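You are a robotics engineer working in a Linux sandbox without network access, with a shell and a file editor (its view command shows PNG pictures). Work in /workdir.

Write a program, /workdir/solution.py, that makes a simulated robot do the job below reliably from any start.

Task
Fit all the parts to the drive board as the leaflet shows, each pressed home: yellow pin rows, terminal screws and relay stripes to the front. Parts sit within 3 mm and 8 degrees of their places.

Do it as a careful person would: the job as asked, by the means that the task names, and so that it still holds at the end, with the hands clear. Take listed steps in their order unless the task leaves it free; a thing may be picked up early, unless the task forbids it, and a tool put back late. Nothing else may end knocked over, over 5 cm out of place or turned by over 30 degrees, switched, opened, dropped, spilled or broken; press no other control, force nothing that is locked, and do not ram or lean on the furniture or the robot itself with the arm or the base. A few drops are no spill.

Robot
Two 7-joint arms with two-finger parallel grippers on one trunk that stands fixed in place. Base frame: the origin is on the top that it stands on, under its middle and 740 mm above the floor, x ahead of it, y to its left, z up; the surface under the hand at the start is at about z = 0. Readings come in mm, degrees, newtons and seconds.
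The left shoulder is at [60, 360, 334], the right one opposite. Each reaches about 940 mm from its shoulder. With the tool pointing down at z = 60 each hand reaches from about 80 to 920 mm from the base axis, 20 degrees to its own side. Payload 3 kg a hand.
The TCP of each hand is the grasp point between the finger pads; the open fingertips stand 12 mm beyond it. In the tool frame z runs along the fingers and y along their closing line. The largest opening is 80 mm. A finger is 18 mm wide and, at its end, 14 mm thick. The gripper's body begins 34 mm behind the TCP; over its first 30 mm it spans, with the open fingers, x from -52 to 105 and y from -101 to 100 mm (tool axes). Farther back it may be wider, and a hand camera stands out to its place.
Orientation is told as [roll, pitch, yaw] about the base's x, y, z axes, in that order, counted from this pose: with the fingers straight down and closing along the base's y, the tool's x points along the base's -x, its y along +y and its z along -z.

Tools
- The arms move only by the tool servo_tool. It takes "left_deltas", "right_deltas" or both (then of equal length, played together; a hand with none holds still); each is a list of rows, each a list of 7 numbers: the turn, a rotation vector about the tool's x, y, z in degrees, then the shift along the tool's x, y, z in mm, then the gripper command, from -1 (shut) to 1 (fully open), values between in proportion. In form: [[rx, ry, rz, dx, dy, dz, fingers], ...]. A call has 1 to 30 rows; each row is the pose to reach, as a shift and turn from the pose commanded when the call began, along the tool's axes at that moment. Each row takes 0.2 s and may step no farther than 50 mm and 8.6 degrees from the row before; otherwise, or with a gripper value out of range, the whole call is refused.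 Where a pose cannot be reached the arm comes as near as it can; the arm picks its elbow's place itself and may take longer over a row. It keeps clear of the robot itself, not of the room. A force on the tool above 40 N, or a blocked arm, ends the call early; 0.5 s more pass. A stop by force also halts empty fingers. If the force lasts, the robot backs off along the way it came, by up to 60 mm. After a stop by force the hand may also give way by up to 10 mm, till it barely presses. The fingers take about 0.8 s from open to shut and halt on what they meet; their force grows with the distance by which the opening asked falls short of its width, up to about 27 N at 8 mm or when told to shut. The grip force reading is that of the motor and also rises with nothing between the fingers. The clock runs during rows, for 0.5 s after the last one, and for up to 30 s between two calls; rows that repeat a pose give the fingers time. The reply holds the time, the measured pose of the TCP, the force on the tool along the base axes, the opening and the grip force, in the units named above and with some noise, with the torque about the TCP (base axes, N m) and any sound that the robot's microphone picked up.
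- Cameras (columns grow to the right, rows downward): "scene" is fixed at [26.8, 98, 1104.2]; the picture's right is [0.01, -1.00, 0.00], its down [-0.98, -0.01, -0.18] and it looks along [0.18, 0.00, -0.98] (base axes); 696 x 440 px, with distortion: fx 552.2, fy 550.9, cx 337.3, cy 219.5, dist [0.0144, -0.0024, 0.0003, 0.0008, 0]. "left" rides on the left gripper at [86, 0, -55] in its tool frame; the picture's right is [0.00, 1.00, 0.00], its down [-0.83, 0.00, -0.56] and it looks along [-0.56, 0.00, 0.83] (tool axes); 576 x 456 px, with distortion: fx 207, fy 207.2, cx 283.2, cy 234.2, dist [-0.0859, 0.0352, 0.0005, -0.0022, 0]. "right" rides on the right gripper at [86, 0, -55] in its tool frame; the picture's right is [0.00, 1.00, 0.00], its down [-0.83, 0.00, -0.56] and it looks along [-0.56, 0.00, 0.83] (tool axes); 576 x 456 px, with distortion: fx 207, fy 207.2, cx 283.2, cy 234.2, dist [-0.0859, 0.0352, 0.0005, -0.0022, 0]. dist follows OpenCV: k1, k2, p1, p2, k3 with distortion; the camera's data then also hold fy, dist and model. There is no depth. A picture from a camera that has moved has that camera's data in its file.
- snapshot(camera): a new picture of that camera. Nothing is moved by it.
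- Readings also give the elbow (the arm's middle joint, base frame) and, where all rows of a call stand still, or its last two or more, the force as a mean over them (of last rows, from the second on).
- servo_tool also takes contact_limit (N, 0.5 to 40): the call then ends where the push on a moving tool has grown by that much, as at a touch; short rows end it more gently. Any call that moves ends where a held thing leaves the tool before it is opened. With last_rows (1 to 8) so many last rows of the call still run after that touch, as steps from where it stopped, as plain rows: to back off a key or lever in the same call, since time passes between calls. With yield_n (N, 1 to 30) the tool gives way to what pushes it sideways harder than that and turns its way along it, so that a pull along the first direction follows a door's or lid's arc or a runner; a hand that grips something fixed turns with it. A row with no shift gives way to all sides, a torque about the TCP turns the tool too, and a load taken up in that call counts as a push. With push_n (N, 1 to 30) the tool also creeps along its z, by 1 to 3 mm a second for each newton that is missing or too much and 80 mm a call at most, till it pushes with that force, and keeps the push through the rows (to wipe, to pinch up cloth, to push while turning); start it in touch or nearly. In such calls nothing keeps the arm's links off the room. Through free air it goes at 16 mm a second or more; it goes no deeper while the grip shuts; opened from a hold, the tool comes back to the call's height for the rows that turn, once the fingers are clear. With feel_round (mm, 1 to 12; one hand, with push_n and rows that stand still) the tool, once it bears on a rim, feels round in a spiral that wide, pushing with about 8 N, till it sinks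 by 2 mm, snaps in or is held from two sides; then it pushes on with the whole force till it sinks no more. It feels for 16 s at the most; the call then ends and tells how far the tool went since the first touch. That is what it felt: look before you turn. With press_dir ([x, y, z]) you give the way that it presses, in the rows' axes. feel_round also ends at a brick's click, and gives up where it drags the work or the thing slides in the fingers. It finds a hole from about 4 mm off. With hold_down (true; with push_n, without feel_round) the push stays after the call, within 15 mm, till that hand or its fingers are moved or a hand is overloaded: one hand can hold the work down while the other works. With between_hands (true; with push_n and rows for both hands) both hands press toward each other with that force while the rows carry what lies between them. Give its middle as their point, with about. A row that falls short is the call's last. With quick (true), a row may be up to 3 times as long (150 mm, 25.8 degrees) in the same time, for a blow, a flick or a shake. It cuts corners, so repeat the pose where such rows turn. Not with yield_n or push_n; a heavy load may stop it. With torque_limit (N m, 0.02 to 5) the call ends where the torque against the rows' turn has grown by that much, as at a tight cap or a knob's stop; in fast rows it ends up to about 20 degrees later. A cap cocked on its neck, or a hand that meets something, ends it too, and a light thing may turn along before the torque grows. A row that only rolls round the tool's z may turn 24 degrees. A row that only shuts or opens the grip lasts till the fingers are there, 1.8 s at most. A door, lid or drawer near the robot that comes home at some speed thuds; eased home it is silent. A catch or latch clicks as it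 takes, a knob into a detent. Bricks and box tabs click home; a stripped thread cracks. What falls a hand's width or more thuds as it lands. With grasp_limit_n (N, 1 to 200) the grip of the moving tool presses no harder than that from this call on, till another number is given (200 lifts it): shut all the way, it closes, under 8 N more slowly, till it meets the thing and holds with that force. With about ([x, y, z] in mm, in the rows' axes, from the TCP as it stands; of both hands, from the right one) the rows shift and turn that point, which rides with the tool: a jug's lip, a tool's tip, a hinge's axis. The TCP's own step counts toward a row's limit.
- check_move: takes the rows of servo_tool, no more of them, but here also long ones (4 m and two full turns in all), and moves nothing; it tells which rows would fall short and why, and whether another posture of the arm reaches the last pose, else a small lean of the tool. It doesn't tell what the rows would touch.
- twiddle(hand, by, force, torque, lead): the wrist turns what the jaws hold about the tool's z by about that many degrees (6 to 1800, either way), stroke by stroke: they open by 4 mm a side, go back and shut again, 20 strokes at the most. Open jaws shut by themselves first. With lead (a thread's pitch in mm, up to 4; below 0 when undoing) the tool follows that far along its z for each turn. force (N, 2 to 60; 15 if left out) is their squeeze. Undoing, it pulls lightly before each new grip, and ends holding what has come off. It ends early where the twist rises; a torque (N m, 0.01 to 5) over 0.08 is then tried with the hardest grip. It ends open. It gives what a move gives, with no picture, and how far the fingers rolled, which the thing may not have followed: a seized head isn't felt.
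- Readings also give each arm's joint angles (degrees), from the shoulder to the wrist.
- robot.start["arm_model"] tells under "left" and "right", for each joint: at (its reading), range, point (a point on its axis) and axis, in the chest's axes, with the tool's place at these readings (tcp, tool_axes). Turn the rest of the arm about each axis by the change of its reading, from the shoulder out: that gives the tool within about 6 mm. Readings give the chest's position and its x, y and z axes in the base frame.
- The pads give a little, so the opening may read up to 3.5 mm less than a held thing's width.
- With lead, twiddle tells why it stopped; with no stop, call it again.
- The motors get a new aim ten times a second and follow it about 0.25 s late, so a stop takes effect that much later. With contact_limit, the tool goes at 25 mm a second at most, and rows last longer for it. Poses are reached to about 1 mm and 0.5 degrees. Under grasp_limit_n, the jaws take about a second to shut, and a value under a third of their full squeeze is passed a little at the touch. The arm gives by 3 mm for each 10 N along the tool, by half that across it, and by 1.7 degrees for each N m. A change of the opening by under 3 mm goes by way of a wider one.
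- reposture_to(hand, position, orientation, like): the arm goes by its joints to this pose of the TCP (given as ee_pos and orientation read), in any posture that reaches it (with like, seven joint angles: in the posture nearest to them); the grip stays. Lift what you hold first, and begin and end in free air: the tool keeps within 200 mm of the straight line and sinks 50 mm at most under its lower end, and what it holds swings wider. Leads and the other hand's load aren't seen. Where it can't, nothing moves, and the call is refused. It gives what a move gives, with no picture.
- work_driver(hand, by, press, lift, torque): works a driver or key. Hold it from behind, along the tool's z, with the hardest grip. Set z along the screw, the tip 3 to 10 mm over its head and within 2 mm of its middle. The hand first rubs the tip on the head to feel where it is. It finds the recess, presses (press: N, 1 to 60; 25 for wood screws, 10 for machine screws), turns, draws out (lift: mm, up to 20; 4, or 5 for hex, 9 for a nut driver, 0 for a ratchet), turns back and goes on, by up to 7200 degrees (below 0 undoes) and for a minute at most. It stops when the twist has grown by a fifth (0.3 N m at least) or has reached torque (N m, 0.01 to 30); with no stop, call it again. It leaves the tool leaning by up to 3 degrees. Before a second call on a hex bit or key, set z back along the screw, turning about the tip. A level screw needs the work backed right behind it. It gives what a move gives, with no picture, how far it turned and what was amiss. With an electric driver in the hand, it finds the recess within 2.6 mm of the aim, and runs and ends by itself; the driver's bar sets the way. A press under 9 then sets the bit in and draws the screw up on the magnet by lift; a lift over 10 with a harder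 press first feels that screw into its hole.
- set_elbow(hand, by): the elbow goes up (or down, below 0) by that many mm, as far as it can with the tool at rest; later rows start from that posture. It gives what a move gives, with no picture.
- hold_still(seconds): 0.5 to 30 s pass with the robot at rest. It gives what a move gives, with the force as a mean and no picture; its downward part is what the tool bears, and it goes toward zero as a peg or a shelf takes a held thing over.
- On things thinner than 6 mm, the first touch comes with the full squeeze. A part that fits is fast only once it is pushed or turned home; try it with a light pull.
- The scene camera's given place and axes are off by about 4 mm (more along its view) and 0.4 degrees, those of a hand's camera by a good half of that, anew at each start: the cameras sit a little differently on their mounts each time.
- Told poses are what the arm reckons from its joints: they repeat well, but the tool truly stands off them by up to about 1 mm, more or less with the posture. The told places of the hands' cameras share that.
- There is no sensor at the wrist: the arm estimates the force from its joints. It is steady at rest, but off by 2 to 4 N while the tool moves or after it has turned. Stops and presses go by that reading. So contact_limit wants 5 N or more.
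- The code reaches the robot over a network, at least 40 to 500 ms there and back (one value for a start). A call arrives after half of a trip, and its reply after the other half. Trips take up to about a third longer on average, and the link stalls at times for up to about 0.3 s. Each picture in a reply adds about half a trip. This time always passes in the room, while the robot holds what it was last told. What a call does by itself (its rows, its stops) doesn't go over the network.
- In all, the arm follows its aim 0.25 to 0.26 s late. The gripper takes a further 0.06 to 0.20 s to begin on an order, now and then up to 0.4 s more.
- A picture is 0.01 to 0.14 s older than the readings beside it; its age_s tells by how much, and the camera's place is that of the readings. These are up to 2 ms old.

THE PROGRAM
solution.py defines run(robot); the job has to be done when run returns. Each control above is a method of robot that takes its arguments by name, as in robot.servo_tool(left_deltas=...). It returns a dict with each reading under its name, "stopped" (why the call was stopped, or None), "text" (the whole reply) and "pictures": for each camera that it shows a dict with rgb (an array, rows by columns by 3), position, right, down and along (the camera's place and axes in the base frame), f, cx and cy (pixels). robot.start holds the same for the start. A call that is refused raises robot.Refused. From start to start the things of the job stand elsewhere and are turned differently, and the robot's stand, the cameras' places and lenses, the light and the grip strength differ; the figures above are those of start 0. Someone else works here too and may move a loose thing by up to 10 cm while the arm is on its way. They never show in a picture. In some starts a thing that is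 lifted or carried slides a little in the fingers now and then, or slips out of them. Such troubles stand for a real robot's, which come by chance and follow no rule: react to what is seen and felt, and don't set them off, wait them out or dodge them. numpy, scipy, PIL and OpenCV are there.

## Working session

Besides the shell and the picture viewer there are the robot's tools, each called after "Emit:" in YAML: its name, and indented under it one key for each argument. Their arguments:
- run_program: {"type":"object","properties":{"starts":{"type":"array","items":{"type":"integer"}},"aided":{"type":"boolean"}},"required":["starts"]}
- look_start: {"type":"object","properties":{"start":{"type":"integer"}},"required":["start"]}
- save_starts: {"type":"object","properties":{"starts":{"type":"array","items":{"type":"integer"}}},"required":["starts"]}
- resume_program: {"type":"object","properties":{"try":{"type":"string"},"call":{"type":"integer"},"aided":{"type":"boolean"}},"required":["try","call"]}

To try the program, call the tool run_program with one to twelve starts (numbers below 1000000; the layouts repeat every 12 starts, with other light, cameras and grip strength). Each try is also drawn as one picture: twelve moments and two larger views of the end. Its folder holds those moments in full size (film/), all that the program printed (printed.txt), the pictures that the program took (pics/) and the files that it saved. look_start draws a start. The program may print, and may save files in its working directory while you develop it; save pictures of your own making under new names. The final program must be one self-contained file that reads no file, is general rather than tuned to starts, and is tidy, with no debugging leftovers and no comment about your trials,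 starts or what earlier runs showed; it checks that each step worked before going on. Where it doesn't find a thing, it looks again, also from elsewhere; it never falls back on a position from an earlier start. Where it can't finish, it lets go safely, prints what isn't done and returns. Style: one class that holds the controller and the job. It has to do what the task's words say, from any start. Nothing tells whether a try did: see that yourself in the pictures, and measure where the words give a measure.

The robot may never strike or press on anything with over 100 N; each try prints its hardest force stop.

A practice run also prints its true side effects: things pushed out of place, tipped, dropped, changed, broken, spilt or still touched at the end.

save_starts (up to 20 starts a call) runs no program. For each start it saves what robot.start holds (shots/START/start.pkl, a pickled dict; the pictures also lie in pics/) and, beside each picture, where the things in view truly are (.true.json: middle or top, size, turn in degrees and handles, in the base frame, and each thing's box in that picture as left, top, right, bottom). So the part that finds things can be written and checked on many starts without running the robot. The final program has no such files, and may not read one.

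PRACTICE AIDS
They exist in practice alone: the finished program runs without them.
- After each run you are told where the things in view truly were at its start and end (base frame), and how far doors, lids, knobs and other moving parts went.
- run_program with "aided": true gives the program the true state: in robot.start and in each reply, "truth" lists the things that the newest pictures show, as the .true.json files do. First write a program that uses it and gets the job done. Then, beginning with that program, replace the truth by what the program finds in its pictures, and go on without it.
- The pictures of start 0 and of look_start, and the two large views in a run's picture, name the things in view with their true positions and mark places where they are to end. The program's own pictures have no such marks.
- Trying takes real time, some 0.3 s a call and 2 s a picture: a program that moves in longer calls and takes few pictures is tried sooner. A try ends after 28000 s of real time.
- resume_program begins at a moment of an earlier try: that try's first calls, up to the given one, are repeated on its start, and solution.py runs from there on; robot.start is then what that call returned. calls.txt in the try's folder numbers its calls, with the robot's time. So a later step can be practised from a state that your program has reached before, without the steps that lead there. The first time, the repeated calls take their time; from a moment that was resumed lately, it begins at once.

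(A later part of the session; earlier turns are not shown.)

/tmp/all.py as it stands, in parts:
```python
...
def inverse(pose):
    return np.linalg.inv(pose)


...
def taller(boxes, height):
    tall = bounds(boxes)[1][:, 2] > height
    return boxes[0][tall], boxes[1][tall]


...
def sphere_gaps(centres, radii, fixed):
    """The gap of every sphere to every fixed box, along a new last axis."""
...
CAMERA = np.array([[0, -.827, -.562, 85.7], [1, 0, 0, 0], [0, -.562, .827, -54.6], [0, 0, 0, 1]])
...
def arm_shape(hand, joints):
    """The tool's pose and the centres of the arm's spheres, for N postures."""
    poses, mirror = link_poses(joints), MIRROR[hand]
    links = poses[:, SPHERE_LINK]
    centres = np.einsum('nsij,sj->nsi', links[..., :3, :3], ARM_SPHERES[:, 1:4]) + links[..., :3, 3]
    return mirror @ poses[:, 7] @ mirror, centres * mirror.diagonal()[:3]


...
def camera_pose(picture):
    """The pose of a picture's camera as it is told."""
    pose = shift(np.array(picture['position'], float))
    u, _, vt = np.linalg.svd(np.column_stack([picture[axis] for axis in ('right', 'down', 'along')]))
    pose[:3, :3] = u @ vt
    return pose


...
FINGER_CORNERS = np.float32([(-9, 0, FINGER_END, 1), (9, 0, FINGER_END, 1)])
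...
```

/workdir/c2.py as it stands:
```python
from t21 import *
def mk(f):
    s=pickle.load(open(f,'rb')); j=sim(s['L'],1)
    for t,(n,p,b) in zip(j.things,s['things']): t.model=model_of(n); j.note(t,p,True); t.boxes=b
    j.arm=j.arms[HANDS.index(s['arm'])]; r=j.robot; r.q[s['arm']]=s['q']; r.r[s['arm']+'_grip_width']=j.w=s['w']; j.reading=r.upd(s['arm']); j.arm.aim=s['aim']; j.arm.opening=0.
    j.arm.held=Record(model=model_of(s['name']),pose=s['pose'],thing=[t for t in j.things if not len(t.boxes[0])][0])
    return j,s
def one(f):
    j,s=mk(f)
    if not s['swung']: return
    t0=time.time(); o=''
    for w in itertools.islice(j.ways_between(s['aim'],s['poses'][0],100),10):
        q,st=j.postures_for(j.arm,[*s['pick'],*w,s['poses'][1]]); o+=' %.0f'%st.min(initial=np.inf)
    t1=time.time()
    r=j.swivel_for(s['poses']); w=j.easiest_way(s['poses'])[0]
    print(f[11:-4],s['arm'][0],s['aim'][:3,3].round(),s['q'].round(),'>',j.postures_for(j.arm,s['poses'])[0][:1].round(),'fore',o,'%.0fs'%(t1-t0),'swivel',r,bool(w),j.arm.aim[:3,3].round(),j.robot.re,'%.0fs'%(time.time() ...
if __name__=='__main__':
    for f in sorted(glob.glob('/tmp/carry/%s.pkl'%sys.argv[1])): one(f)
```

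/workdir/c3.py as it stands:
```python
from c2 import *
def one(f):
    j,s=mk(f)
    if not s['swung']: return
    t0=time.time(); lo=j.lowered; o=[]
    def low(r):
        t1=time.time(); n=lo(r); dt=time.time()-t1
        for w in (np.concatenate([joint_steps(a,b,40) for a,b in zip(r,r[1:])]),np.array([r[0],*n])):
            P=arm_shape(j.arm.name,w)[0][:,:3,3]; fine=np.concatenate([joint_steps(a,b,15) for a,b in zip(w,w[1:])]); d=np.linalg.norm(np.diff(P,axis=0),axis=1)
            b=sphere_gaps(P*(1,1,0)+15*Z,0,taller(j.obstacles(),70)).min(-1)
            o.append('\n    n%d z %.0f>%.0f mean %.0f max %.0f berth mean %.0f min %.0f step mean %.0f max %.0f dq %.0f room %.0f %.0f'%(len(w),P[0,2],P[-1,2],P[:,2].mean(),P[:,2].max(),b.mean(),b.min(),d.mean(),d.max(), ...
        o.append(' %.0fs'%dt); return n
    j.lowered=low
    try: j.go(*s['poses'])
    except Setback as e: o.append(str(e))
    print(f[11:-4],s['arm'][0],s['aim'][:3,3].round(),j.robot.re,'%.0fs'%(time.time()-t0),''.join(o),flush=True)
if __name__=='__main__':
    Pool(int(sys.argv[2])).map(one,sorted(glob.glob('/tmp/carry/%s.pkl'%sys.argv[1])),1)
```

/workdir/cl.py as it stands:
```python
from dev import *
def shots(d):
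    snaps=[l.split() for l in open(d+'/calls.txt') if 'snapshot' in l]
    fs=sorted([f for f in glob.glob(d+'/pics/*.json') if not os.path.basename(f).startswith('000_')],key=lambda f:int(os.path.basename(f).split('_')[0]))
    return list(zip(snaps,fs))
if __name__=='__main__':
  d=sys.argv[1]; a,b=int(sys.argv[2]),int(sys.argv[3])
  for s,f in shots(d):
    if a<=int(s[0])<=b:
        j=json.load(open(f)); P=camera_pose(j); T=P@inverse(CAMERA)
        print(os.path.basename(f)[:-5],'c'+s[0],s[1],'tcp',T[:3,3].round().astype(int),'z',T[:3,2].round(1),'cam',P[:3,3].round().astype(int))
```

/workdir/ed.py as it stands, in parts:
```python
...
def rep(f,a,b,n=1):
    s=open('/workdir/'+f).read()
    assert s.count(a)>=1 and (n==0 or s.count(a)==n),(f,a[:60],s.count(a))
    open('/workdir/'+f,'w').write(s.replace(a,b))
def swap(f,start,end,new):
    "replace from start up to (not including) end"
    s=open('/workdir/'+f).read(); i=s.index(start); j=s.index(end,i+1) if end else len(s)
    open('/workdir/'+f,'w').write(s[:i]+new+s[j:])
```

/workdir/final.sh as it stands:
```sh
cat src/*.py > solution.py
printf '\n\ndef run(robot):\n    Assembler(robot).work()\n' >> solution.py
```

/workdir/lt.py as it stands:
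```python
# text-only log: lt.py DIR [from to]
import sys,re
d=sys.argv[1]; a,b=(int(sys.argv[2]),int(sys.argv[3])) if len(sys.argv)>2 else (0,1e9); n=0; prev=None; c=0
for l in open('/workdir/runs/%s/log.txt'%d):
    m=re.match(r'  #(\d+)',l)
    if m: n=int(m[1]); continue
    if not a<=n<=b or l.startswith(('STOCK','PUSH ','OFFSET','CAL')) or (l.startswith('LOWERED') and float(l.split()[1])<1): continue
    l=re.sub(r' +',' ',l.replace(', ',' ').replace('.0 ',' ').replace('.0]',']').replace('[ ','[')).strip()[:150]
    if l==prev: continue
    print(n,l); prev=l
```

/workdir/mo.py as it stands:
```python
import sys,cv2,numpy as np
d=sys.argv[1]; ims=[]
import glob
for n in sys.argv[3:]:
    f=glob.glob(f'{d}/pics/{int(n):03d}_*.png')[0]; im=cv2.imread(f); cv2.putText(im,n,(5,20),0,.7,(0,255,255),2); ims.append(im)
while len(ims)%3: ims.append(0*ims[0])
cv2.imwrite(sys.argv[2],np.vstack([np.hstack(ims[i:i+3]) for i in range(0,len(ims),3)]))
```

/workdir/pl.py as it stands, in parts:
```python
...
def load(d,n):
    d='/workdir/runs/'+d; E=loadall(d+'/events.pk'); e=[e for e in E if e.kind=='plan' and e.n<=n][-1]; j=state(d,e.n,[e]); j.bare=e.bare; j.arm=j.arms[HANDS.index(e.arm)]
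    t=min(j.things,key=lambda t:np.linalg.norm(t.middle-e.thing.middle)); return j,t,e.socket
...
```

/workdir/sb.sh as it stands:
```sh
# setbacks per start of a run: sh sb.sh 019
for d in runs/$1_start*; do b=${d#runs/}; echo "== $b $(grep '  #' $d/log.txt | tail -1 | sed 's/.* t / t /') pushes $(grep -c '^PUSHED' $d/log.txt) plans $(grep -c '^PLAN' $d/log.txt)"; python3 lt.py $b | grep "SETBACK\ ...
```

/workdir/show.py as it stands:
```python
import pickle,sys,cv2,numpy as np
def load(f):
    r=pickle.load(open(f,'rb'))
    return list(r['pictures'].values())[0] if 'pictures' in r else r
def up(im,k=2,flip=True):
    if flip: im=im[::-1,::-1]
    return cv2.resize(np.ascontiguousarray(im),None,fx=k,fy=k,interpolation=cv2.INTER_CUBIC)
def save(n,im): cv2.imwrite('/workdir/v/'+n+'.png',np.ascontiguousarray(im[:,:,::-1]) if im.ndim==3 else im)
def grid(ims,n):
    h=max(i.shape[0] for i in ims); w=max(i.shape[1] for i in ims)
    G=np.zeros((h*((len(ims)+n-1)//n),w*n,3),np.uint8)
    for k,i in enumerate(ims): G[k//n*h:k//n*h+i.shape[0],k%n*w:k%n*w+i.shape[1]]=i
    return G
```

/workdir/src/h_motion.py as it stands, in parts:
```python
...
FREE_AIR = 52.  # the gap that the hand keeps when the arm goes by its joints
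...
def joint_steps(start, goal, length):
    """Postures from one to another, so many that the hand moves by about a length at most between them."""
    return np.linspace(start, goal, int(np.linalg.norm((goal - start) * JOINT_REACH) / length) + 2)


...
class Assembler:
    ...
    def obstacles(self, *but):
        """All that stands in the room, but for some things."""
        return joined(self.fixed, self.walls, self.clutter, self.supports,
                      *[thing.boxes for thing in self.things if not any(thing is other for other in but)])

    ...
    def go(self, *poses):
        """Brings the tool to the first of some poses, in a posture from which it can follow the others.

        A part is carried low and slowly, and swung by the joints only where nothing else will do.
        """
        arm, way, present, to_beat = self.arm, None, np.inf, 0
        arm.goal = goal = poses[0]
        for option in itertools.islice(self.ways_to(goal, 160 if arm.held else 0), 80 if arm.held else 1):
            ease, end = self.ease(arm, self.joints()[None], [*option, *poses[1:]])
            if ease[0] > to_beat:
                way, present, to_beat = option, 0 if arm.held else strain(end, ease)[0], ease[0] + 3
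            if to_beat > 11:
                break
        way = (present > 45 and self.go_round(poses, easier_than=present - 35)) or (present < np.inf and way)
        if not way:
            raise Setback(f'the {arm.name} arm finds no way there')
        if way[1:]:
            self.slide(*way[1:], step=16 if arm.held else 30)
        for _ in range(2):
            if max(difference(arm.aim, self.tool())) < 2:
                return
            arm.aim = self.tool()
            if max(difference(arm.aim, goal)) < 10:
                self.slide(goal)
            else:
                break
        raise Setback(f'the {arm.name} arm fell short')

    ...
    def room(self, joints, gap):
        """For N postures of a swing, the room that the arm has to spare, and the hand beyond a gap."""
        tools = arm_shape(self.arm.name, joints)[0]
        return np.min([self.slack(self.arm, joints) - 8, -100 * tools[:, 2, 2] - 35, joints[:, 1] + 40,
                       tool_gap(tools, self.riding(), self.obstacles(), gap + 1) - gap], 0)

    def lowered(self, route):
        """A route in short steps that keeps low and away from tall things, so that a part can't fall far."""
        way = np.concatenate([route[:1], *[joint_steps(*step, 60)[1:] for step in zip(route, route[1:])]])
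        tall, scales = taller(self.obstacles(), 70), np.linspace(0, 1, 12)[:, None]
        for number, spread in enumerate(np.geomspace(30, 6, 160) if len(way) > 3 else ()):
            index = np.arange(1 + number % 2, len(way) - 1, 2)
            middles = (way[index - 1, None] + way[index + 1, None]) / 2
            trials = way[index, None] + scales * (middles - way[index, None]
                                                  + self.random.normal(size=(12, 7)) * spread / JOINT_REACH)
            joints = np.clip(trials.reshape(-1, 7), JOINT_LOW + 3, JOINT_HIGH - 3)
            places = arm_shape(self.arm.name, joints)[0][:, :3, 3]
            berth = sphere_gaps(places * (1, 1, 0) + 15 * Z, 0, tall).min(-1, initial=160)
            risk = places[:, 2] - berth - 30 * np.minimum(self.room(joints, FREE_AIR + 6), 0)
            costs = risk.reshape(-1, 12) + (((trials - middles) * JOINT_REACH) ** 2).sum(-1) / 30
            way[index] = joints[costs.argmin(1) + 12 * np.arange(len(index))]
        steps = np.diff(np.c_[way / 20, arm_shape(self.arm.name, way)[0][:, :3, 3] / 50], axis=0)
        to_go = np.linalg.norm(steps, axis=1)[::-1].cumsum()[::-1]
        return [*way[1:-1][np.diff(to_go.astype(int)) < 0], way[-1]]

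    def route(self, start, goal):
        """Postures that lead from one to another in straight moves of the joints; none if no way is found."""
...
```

```bash
cd /workdir; sh sb.sh 028; for s in 174 175; do grep "^HELDSTEP\|^PLAN\|REFUS" runs/028_start$s/log.txt | cut -c1-110 | head -90; done; python3 cl.py runs/027_start168 560 900 | awk '{print $1,$2,$3,$5,$6,$7,$8,$9,$10,$11,$12}' | grep -v "^$" | head -70
```

```text
== 028_start174  t 554.2 488 172  pushes 2 plans 3
1 131 no camera can get a view
== 028_start175  t 834.1 622 186  pushes 2 plans 3
1 122 no camera can get a view
1 152 the left arm finds no way there
1 152 no camera can get a view
PLAN left y c30.4 w3.5 width 20.1 G [ 5.3  0.  -8.3] [-35 6.8 s105]>[65 4.0 s22] @[382 546  28] t80
HELDSTEP [234. 594.  99.] dq 4 miss 4 () 308.6
HELDSTEP [271. 597. 106.] dq 4 miss 1 () 309.4
HELDSTEP [353. 589. 103.] dq 8 miss 2 () 310.4
HELDSTEP [373. 583.  99.] dq 4 miss 4 () 311.3
HELDSTEP [389. 579.  99.] dq 6 miss 1 () 312.2
HELDSTEP [400. 574. 100.] dq 12 miss 2 () 313.2
HELDSTEP [443. 593. 142.] dq 10 miss 5 () 314.2
HELDSTEP [497. 588. 192.] dq 4 miss 7 () 315.1
HELDSTEP [563. 559. 263.] dq 5 miss 10 () 316.2
HELDSTEP [627. 485. 359.] dq 6 miss 1 () 317.4
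HELDSTEP [628. 411. 360.] dq 7 miss 2 () 318.3
HELDSTEP [616. 339. 360.] dq 7 miss 5 () 319.4
HELDSTEP [522. 284. 236.] dq 10 miss 0 () 320.6
HELDSTEP [427. 260. 162.] dq 8 miss 1 () 321.5
HELDSTEP [375. 255. 134.] dq 4 miss 2 () 322.4
HELDSTEP [340. 256. 119.] dq 3 miss 3 () 323.2
HELDSTEP [309. 253. 115.] dq 7 miss 4 () 324.2
HELDSTEP [303. 275. 112.] dq 12 miss 5 () 325.2
HELDSTEP [324. 306. 111.] dq 5 miss 5 () 326.1
HELDSTEP [357. 352. 110.] dq 7 miss 0 () 327.1
HELDSTEP [368. 387. 109.] dq 5 miss 2 () 328.0
HELDSTEP [371. 416. 108.] dq 5 miss 1 () 328.8
HELDSTEP [364. 461. 105.] dq 9 miss 1 () 329.8
HELDSTEP [357. 489. 104.] dq 7 miss 2 () 330.8
HELDSTEP [348. 513.  96.] dq 9 miss 2 () 331.8
HELDSTEP [346. 521.  99.] dq 10 miss 3 () 332.8
HELDSTEP [350. 527.  99.] dq 10 miss 3 () 333.8
PLAN left y c6.4 w1.7 width 20.3 G [ 0.1  0.  19.1] [-5 0.0 s8]>[-5 0.4 s112] SOCKET
HELDSTEP [392. 549.  90.] dq 9 miss 2 () 378.8
HELDSTEP [394. 550.  91.] dq 17 miss 5 () 379.9
HELDSTEP [398. 547.  91.] dq 18 miss 1 () 381.1
HELDSTEP [399. 546.  92.] dq 10 miss 3 () 382.1
HELDSTEP [392. 542.  94.] dq 19 miss 6 () 383.3
HELDSTEP [392. 533.  97.] dq 8 miss 7 () 384.2
HELDSTEP [399. 516. 112.] dq 17 miss 11 () 385.4
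HELDSTEP [397. 496. 112.] dq 8 miss 13 () 386.6
HELDSTEP [393. 477. 111.] dq 10 miss 9 () 387.8
HELDSTEP [387. 428. 108.] dq 14 miss 3 () 388.8
HELDSTEP [382. 405. 108.] dq 6 miss 4 () 389.7
HELDSTEP [361. 357. 108.] dq 12 miss 2 () 390.8
HELDSTEP [336. 339. 107.] dq 6 miss 2 () 391.7
HELDSTEP [310. 321. 107.] dq 6 miss 4 () 392.6
HELDSTEP [278. 298. 101.] dq 6 miss 0 () 393.5
PLAN left y c6.9 w1.7 width 17.8 G [ 0.2  0.  19.1] [-5 0.0 s51]>[-5 0.4 s124] SOCKET
HELDSTEP [334. 569.  92.] dq 20 miss 2 () 498.4
HELDSTEP [345. 564.  92.] dq 10 miss 2 () 499.4
HELDSTEP [360. 549.  92.] dq 20 miss 3 () 500.6
HELDSTEP [363. 545.  92.] dq 10 miss 4 () 501.6
HELDSTEP [362. 537.  92.] dq 19 miss 5 () 502.8
HELDSTEP [355. 534.  92.] dq 11 miss 5 () 503.8
HELDSTEP [346. 526.  93.] dq 10 miss 6 () 504.8
HELDSTEP [335. 502. 101.] dq 19 miss 3 () 506.1
HELDSTEP [339. 476. 103.] dq 9 miss 2 () 507.0
HELDSTEP [337. 449. 107.] dq 9 miss 3 () 508.0
HELDSTEP [309. 390. 107.] dq 19 miss 4 () 509.2
HELDSTEP [294. 356. 107.] dq 10 miss 4 () 510.2
PLAN left y c12.6 w2.4 width 20.3 G [14.2  0.  18.9] [-5 1.0 s83]>[-5 2.6 s123] SOCKET
HELDSTEP [300. 568. 111.] dq 5 miss 1 () 439.3
HELDSTEP [321. 559. 105.] dq 3 miss 1 () 440.6
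HELDSTEP [346. 560. 102.] dq 5 miss 1 () 441.9
HELDSTEP [390. 563. 103.] dq 9 miss 1 () 443.3
HELDSTEP [411. 555. 100.] dq 7 miss 1 () 444.6
HELDSTEP [416. 556. 100.] dq 15 miss 2 () 446.3
HELDSTEP [410. 555. 107.] dq 11 miss 1 () 447.7
HELDSTEP [391. 550. 107.] dq 10 miss 3 () 449.2
HELDSTEP [398. 551. 134.] dq 13 miss 6 () 450.6
HELDSTEP [424. 555. 164.] dq 5 miss 0 () 452.1
HELDSTEP [458. 558. 205.] dq 5 miss 3 () 453.4
HELDSTEP [482. 548. 238.] dq 5 miss 3 () 454.6
HELDSTEP [507. 526. 268.] dq 4 miss 1 () 455.9
HELDSTEP [537. 481. 314.] dq 6 miss 1 () 457.3
HELDSTEP [566. 395. 364.] dq 9 miss 0 () 458.6
HELDSTEP [567. 332. 364.] dq 6 miss 0 () 460.0
HELDSTEP [562. 263. 366.] dq 6 miss 0 () 461.3
HELDSTEP [554. 205. 366.] dq 6 miss 0 () 462.6
HELDSTEP [542. 152. 367.] dq 8 miss 3 () 463.9
HELDSTEP [528. 105. 365.] dq 7 miss 1 () 465.3
HELDSTEP [503.  51. 367.] dq 6 miss 1 () 466.7
HELDSTEP [408.  11. 263.] dq 8 miss 1 () 468.3
HELDSTEP [337.   8. 196.] dq 7 miss 4 () 469.6
HELDSTEP [290.  18. 154.] dq 6 miss 2 () 470.9
HELDSTEP [270.  41. 129.] dq 6 miss 4 () 472.3
HELDSTEP [262.  61. 114.] dq 5 miss 5 () 473.6
HELDSTEP [259.  78. 105.] dq 6 miss 6 () 474.9
HELDSTEP [263. 112. 104.] dq 14 miss 10 () 476.3
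HELDSTEP [272. 149. 112.] dq 11 miss 13 () 477.9
HELDSTEP [265. 184. 111.] dq 7 miss 17 () 479.6
HELDSTEP [256. 213. 109.] dq 6 miss 0 () 481.3
HELDSTEP [227. 234. 102.] dq 6 miss 1 () 482.7
PLAN left y c13.4 w1.2 width 17.8 G [ 1.   0.  15.3] [0 0.0 s22]>[0 0.0 s12] @[504 536   0] t0
HELDSTEP [377. 507. 102.] dq 5 miss 2 () 657.0
HELDSTEP [362. 529. 103.] dq 8 miss 8 () 658.5
HELDSTEP [348. 532. 108.] dq 13 miss 0 () 660.2
HELDSTEP [339. 535. 111.] dq 10 miss 1 () 661.7
HELDSTEP [330. 530. 113.] dq 15 miss 3 () 663.2
HELDSTEP [313. 536. 109.] dq 10 miss 1 () 664.8
PLAN left x c9.3 w2.8 width 21.0 G [-0.  -0.7 20.2] [-5 0.4 s26]>[-5 0.1 s151] SOCKET
HELDSTEP [471. 587.  88.] dq 5 miss 2 () 734.4
HELDSTEP [438. 584.  89.] dq 5 miss 0 () 735.7
HELDSTEP [389. 564. 103.] dq 10 miss 3 () 737.1
HELDSTEP [368. 549. 108.] dq 4 miss 5 () 738.3
HELDSTEP [328. 535. 112.] dq 4 miss 8 () 739.6
HELDSTEP [288. 521. 120.] dq 6 miss 1 () 741.3
HELDSTEP [259. 503. 124.] dq 6 miss 1 () 742.6
HELDSTEP [260. 498. 151.] dq 10 miss 0 () 744.0
HELDSTEP [287. 508. 186.] dq 8 miss 0 () 745.5
HELDSTEP [305. 517. 205.] dq 4 miss 2 () 746.7
HELDSTEP [334. 527. 234.] dq 4 miss 2 () 747.9
HELDSTEP [383. 527. 275.] dq 4 miss 2 () 749.2
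HELDSTEP [447. 503. 333.] dq 5 miss 4 () 750.7
HELDSTEP [496. 443. 353.] dq 10 miss 3 () 752.1
HELDSTEP [518. 379. 360.] dq 6 miss 1 () 753.6
HELDSTEP [528. 312. 362.] dq 6 miss 1 () 754.9
HELDSTEP [524. 253. 363.] dq 4 miss 2 () 756.2
HELDSTEP [513. 194. 362.] dq 5 miss 4 () 757.5
HELDSTEP [497. 147. 358.] dq 5 miss 3 () 758.8
HELDSTEP [420. 111. 262.] dq 9 miss 3 () 760.2
HELDSTEP [355. 107. 196.] dq 6 miss 4 () 761.6
HELDSTEP [306. 102. 161.] dq 6 miss 5 () 762.9
HELDSTEP [278. 102. 140.] dq 5 miss 5 () 764.1
HELDSTEP [268. 114. 116.] dq 14 miss 6 () 765.7
HELDSTEP [265. 132. 105.] dq 8 miss 8 () 767.0
HELDSTEP [260. 158. 105.] dq 12 miss 11 () 768.5
HELDSTEP [269. 188. 110.] dq 7 miss 13 () 770.0
HELDSTEP [277. 237. 112.] dq 11 miss 1 () 771.7
HELDSTEP [280. 268. 110.] dq 5 miss 2 () 773.0
HELDSTEP [264. 300. 108.] dq 7 miss 4 () 774.3
617_left c561 1259.4 [168 -39 43] z [ 0.1 0. -1.
623_left c567 1268.1 [246 -43 35] z [ 0.1 0. -1.
625_left c569 1272.6 [205 -74 41] z [ 0.1 -0.3 -1.
631_left c575 1282.2 [140 -70 48] z [-0.5 -0.3 -0.8] cam
637_left c581 1292.7 [176 -37 45] z [-0.6 -0.1 -0.8] cam
642_left c586 1300.1 [176 -37 45] z [-0.6 -0.1 -0.8] cam
652_left c594 1315.2 [262 51 72] z [ 0.7 -0. -0.7]
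670_left c612 1343.3 [265 105 95] z [-0.2 0.4 -0.9] cam
672_left c614 1349.2 [245 14 93] z [-0.5 -0.3 -0.8] cam
678_left c620 1359.3 [252 -19 71] z [ 0.3 -0.3 -0.9]
680_left c622 1365.4 [ 491 -119 59] z [ 0.3 -0.3
682_left c624 1372.1 [536 -50 75] z [ 0.3 0.4 -0.9]
690_left c631 1385.2 [ 449 -108 66] z [-0.6 -0.1 -0.8]
692_left c633 1389.3 [ 401 -127 83] z [-0.6 -0.1 -0.8]
694_left c635 1393.6 [359 -37 80] z [-0.3 0.4 -0.9] cam
696_left c637 1397.8 [357 -41 80] z [-0.5 -0.3 -0.8] cam
698_left c639 1406.0 [ 380 -140 52] z [ 0.1 -0.2
700_left c641 1408.3 [ 439 -147 62] z [ 0.2 -0.2
702_left c643 1422.8 [471 -52 43] z [ 0.1 -0. -1.
706_left c647 1429.1 [471 -52 43] z [ 0.1 -0. -1.
713_left c654 1443.0 [169 -43 43] z [-0. 0.1 -1. ]
719_left c660 1453.8 [134 -9 80] z [-0.5 0.3 -0.8] cam
725_left c665 1462.0 [187 44 45] z [ 0.2 0.2 -1.
731_left c671 1471.8 [122 -4 40] z [-0.4 0.3 -0.9] cam
736_left c676 1481.8 [169 -48 45] z [-0.2 0.7 -0.7] cam
745_left c685 1496.7 [174 -95 54] z [ 0. -0.3 -0.9]
747_left c687 1501.8 [133 -95 57] z [-0.6 -0.2 -0.8] cam
749_left c689 1504.0 [120 -14 61] z [-0.6 -0.2 -0.8] cam
751_left c691 1511.8 [170 -49 45] z [-0.2 0.6 -0.8] cam
755_left c695 1519.9 [ 149 -118 49] z [-0.3 -0.2 -0.9]
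757_left c697 1525.2 [141 -48 55] z [-0.5 -0.3 -0.8] cam
759_left c699 1530.3 [195 -8 66] z [-0.2 0.6 -0.8] cam
770_right c709 1551.8 [169 -49 44] z [-0.2 0.7 -0.7] cam
778_right c717 1565.8 [284 -88 105] z [-0.4 -0. -0.9] cam
780_right c719 1568.1 [280 40 105] z [-0.4 -0. -0.9] cam
782_right c721 1570.5 [145 70 109] z [-0.3 -0.2 -0.9] cam
787_left c726 1583.5 [ 162 -109 104] z [-0.4 0.1 -0.9]
789_left c728 1599.0 [231 -48 40] z [ 0.1 0. -1.
794_left c733 1609.7 [142 -2 69] z [-0.4 0.5 -0.7] cam
798_left c737 1614.1 [ 99 -62 56] z [-0.4 0.5 -0.7]
804_left c742 1627.3 [169 -51 45] z [-0.2 0.8 -0.6] cam
808_left c746 1634.2 [ 146 -108 50] z [-0.2 -0.2 -1.
810_left c748 1640.3 [167 9 64] z [-0.1 0.7 -0.7] cam
815_left c753 1647.3 [216 -26 55] z [ 0.4 0.3 -0.9]
820_left c758 1660.1 [169 -48 45] z [-0.2 0.7 -0.7] cam
824_left c762 1667.8 [228 -71 52] z [ 0.3 -0. -1.
829_left c767 1676.1 [193 -99 58] z [-0.4 -0.5 -0.8] cam
831_left c769 1680.8 [115 -61 48] z [-0.5 0.2 -0.9] cam
839_left c777 1704.5 [ 64 -84 55] z [-0.5 0.2 -0.9]
846_left c783 1713.7 [ 72 -145 66] z [-0.3 -0.3 -0.9]
848_left c785 1716.6 [ 113 -153 40] z [-0.3 -0.3 -0.9]
850_left c787 1725.6 [115 -91 42] z [-0. 0. -1.] cam
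854_left c791 1732.4 [115 -91 42] z [-0. 0. -1.] cam
856_left c793 1736.5 [168 -39 42] z [-0. -0. -1.] cam
861_left c798 1744.8 [124 -87 59] z [-0.5 -0.1 -0.8] cam
863_left c800 1749.7 [192 -94 63] z [-0.2 -0.5 -0.9] cam
865_left c802 1753.0 [ 214 -107 46] z [ 0.1 -0.2
867_left c804 1758.5 [175 -40 45] z [-0.7 0. -0.7] cam
872_left c809 1765.8 [175 -40 45] z [-0.7 0. -0.7] cam
875_left c812 1775.0 [318 51 71] z [-0.6 -0. -0.8] cam
890_left c826 1797.0 [266 31 102] z [-0.6 -0. -0.8] cam
896_left c832 1804.9 [296 -10 77] z [ 0.2 -0.2 -0.9]
899_left c835 1813.0 [251 92 99] z [-0.2 0.5 -0.8] cam
901_left c837 1818.4 [ 311 -204 57] z [ 0.4 0.2
907_left c843 1826.4 [ 314 -198 61] z [-0.4 0.4 -0.9]
912_left c848 1834.2 [ 207 -241 47] z [-0.3 -0.5 -0.8]
916_left c852 1845.5 [ 294 -268 45] z [-0.4 -0.5 -0.8]
920_left c856 1852.1 [ 295 -268 45] z [-0.4 -0.5 -0.8]
929_left c864 1868.8 [324 51 70] z [ 0.7 -0. -0.7]
946_left c880 1894.8 [320 115 105] z [-0. 0.6 -0.8] cam
```

```bash
cd /workdir && cat > a.py <<'EOF'
from ed import *
f='src/h_motion.py'
swap(f,'    def lowered(self, route):','            index = np.arange(1 + number','''    def risk(self, joints):
        """For N postures, how bad a fall of the held part would be: from high up, by tall things, or far away."""
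        places = arm_shape(self.arm.name, joints)[0][:, :3, 3]
        berth = sphere_gaps(places * (1, 1, 0) + 15 * Z, 0, taller(self.obstacles(), 70)).min(-1, initial=160)
        return places[:, 2] + 160 - berth + 1.5 * np.maximum(places[:, 0] - self.board[0, 3] - 100, 0)

    def lowered(self, route):
        """A route in short steps that keeps low and over open ground, so that a part can't fall far."""
        routes = [route, *[route[:1] + self.route(route[0], route[-1]) for _ in range(3 * (len(route) > 2))]]
        ways = [np.concatenate([nodes[:1], *[joint_steps(*step, 60)[1:] for step in zip(nodes, nodes[1:])]])
                for nodes in routes if nodes[1:]]
        way, scales = min(ways, key=lambda way: self.risk(way).sum()), np.linspace(0, 1, 12)[:, None]
        for number, spread in enumerate(np.geomspace(40, 6, 240) if len(way) > 3 else ()):
''')
rep(f,'''            places = arm_shape(self.arm.name, joints)[0][:, :3, 3]
            berth = sphere_gaps(places * (1, 1, 0) + 15 * Z, 0, tall).min(-1, initial=160)
            risk = places[:, 2] - berth - 30 * np.minimum(self.room(joints, FREE_AIR + 6), 0)
''','''            risk = self.risk(joints) - 30 * np.minimum(self.room(joints, FREE_AIR + 6), 0)
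''')
EOF
python3 a.py; python3 mo.py runs/027_start168 /tmp/m1.png 713 736 751 770 804 820; timeout 200 python3 c3.py '[67]_0[13]' 2
```

```text
7_01 l [185. 646.  49.] 16 7s 
    n80 z 113>103 mean 303 max 543 berth mean 78 min 0 step mean 20 max 30 dq 4 room -32 -32
    n17 z 113>103 mean 120 max 155 berth mean 157 min 121 step mean 33 max 69 dq 12 room -32 -32 5s
6_03 l [370. 557.  63.] 15 8s 
    n91 z 93>106 mean 370 max 657 berth mean 70 min 1 step mean 24 max 39 dq 5 room -7 1
    n16 z 93>106 mean 105 max 118 berth mean 189 min 154 step mean 28 max 55 dq 16 room 0 1 6s
7_03 l [503. 552.  49.] 19 6s 
    n68 z 206>108 mean 227 max 320 berth mean 50 min 0 step mean 11 max 33 dq 5 room -7 0
    n20 z 206>108 mean 124 max 206 berth mean 146 min 91 step mean 37 max 103 dq 18 room -0 -1 4s
```

View /tmp/m1.png

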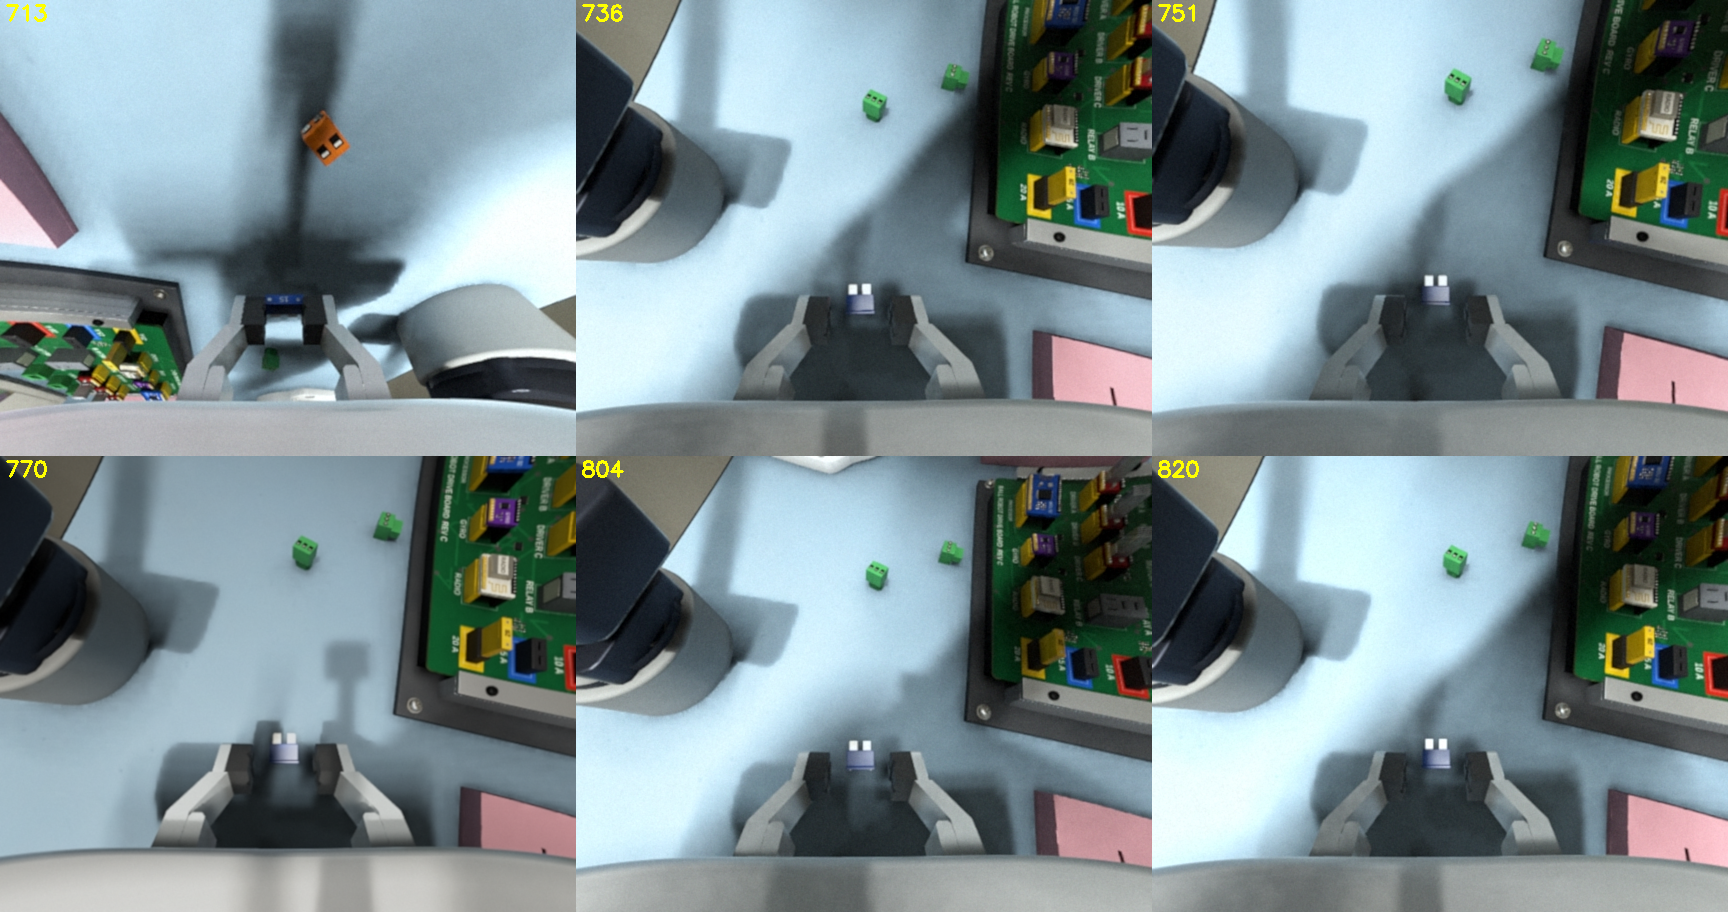

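```bash
cd /workdir && sed -n '676,684p;691,695p;709,714p;742,746p;804,809p' runs/027_start168/calls.txt | tr '\n' ';'; echo; python3 - <<'EOF'
from dev import *
for n in (637,736,751,770,804,820,867,916):
    j=json.load(open(glob.glob('runs/027_start168/pics/%d_*.json'%n)[0])); T=camera_pose(j)@inverse(CAMERA)
    print(n,T[:3,3],'lowest finger corner at grasp',((T@FINGER_CORNERS.T)[2].min()-30).round(1))
EOF
cat > c4.py <<'EOF'
import c3
from c2 import *
def two(a):
    f,seed=a
    def mk2(f):
        j,s=mk(f); j.random=np.random.default_rng(seed); return j,s
    c3.mk=mk2; c3.one(f)
Pool(2).map(two,[('/tmp/carry/%s.pkl'%n,s) for n in ('7_01','6_03','0_07') for s in (2,3,4,5)],1)
EOF
timeout 120 python3 c4.py | grep -v "^[0-9]" | awk 'NR%2==0'
```

```text
676 1481.8 s snapshot;677 1484.0 s servo_tool;678 1485.6 s servo_tool;679 1487.5 s servo_tool;680 1490.0 s reposture_to;681 1491.9 s reposture_to;682 1493.7 s reposture_to;683 1495.5 s reposture_to;684 1496.4 s servo_tool;691 1511.8 s snapshot;692 1515.0 s servo_tool;693 1516.7 s servo_tool;694 1519.6 s servo_tool;695 1519.9 s snapshot;709 1551.8 s snapshot;710 1554.1 s servo_tool;711 1555.6 s servo_tool;712 1557.4 s servo_tool;713 1559.4 s reposture_to;714 1561.3 s reposture_to;742 1627.3 s snapshot;743 1629.2 s servo_tool;744 1630.6 s servo_tool;745 1633.9 s servo_tool;746 1634.2 s snapshot;804 1758.5 s snapshot;805 1761.7 s servo_tool;806 1762.7 s servo_tool;807 1763.8 s servo_tool;808 1765.6 s servo_tool;809 1765.8 s snapshot;
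637 [176.12 -36.86  45.08] lowest finger corner at grasp 0.1
736 [169.05 -47.58  44.75] lowest finger corner at grasp -0.1
751 [169.93 -49.09  45.34] lowest finger corner at grasp 0.4
770 [169.34 -49.24  43.6 ] lowest finger corner at grasp -1.2
804 [169.46 -50.84  45.17] lowest finger corner at grasp 0.6
820 [169.33 -48.3   44.81] lowest finger corner at grasp 0.0
867 [175.   -39.9   44.68] lowest finger corner at grasp -0.1
916 [ 293.88 -268.09   44.86] lowest finger corner at grasp -0.1
    n16 z 113>103 mean 118 max 151 berth mean 143 min 115 step mean 34 max 59 dq 15 room -32 -32 3s
    n23 z 113>103 mean 121 max 145 berth mean 166 min 121 step mean 32 max 67 dq 15 room -32 -32 6s
    n16 z 113>103 mean 117 max 145 berth mean 154 min 121 step mean 34 max 62 dq 12 room -32 -32 4s
    n17 z 113>103 mean 130 max 174 berth mean 153 min 121 step mean 34 max 58 dq 12 room -32 -32 3s
    n17 z 93>106 mean 103 max 119 berth mean 164 min 148 step mean 27 max 65 dq 17 room 0 1 4s
    n17 z 93>106 mean 104 max 115 berth mean 153 min 124 step mean 26 max 57 dq 14 room 0 1 7s
    n16 z 93>106 mean 106 max 118 berth mean 168 min 154 step mean 27 max 53 dq 14 room 0 1 6s
    n19 z 93>106 mean 106 max 119 berth mean 189 min 154 step mean 27 max 53 dq 12 room 0 1 5s
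    n20 z 84>113 mean 100 max 118 berth mean 171 min 113 step mean 18 max 33 dq 18 room 1 1 4s
    n20 z 84>113 mean 101 max 119 berth mean 169 min 113 step mean 17 max 32 dq 19 room 1 1 4s
    n20 z 84>113 mean 99 max 117 berth mean 185 min 113 step mean 18 max 46 dq 20 room 1 1 4s
    n20 z 84>113 mean 100 max 117 berth mean 176 min 113 step mean 18 max 51 dq 20 room 1 1 4s
```

```bash
cd /workdir && python3 - <<'EOF'
from ed import *
rep('src/h_motion.py','A part is carried low and slowly, and swung by the joints only where nothing else will do.','A part is carried low and slowly, and by the joints only where nothing else will do.')
EOF
sh final.sh && awk 'length>120{print FNR": "$0}' solution.py; python3 -c "import solution" && python3 b.py | grep -v "unused local"; tail -4 solution.py; cp -r src v/src_029; cp solution.py v/solution_029.py
```

```text
unused globals {'run', 'FOOT_FRONT'}
unused methods {'__init__'}


def run(robot):
    Assembler(robot).work()
```

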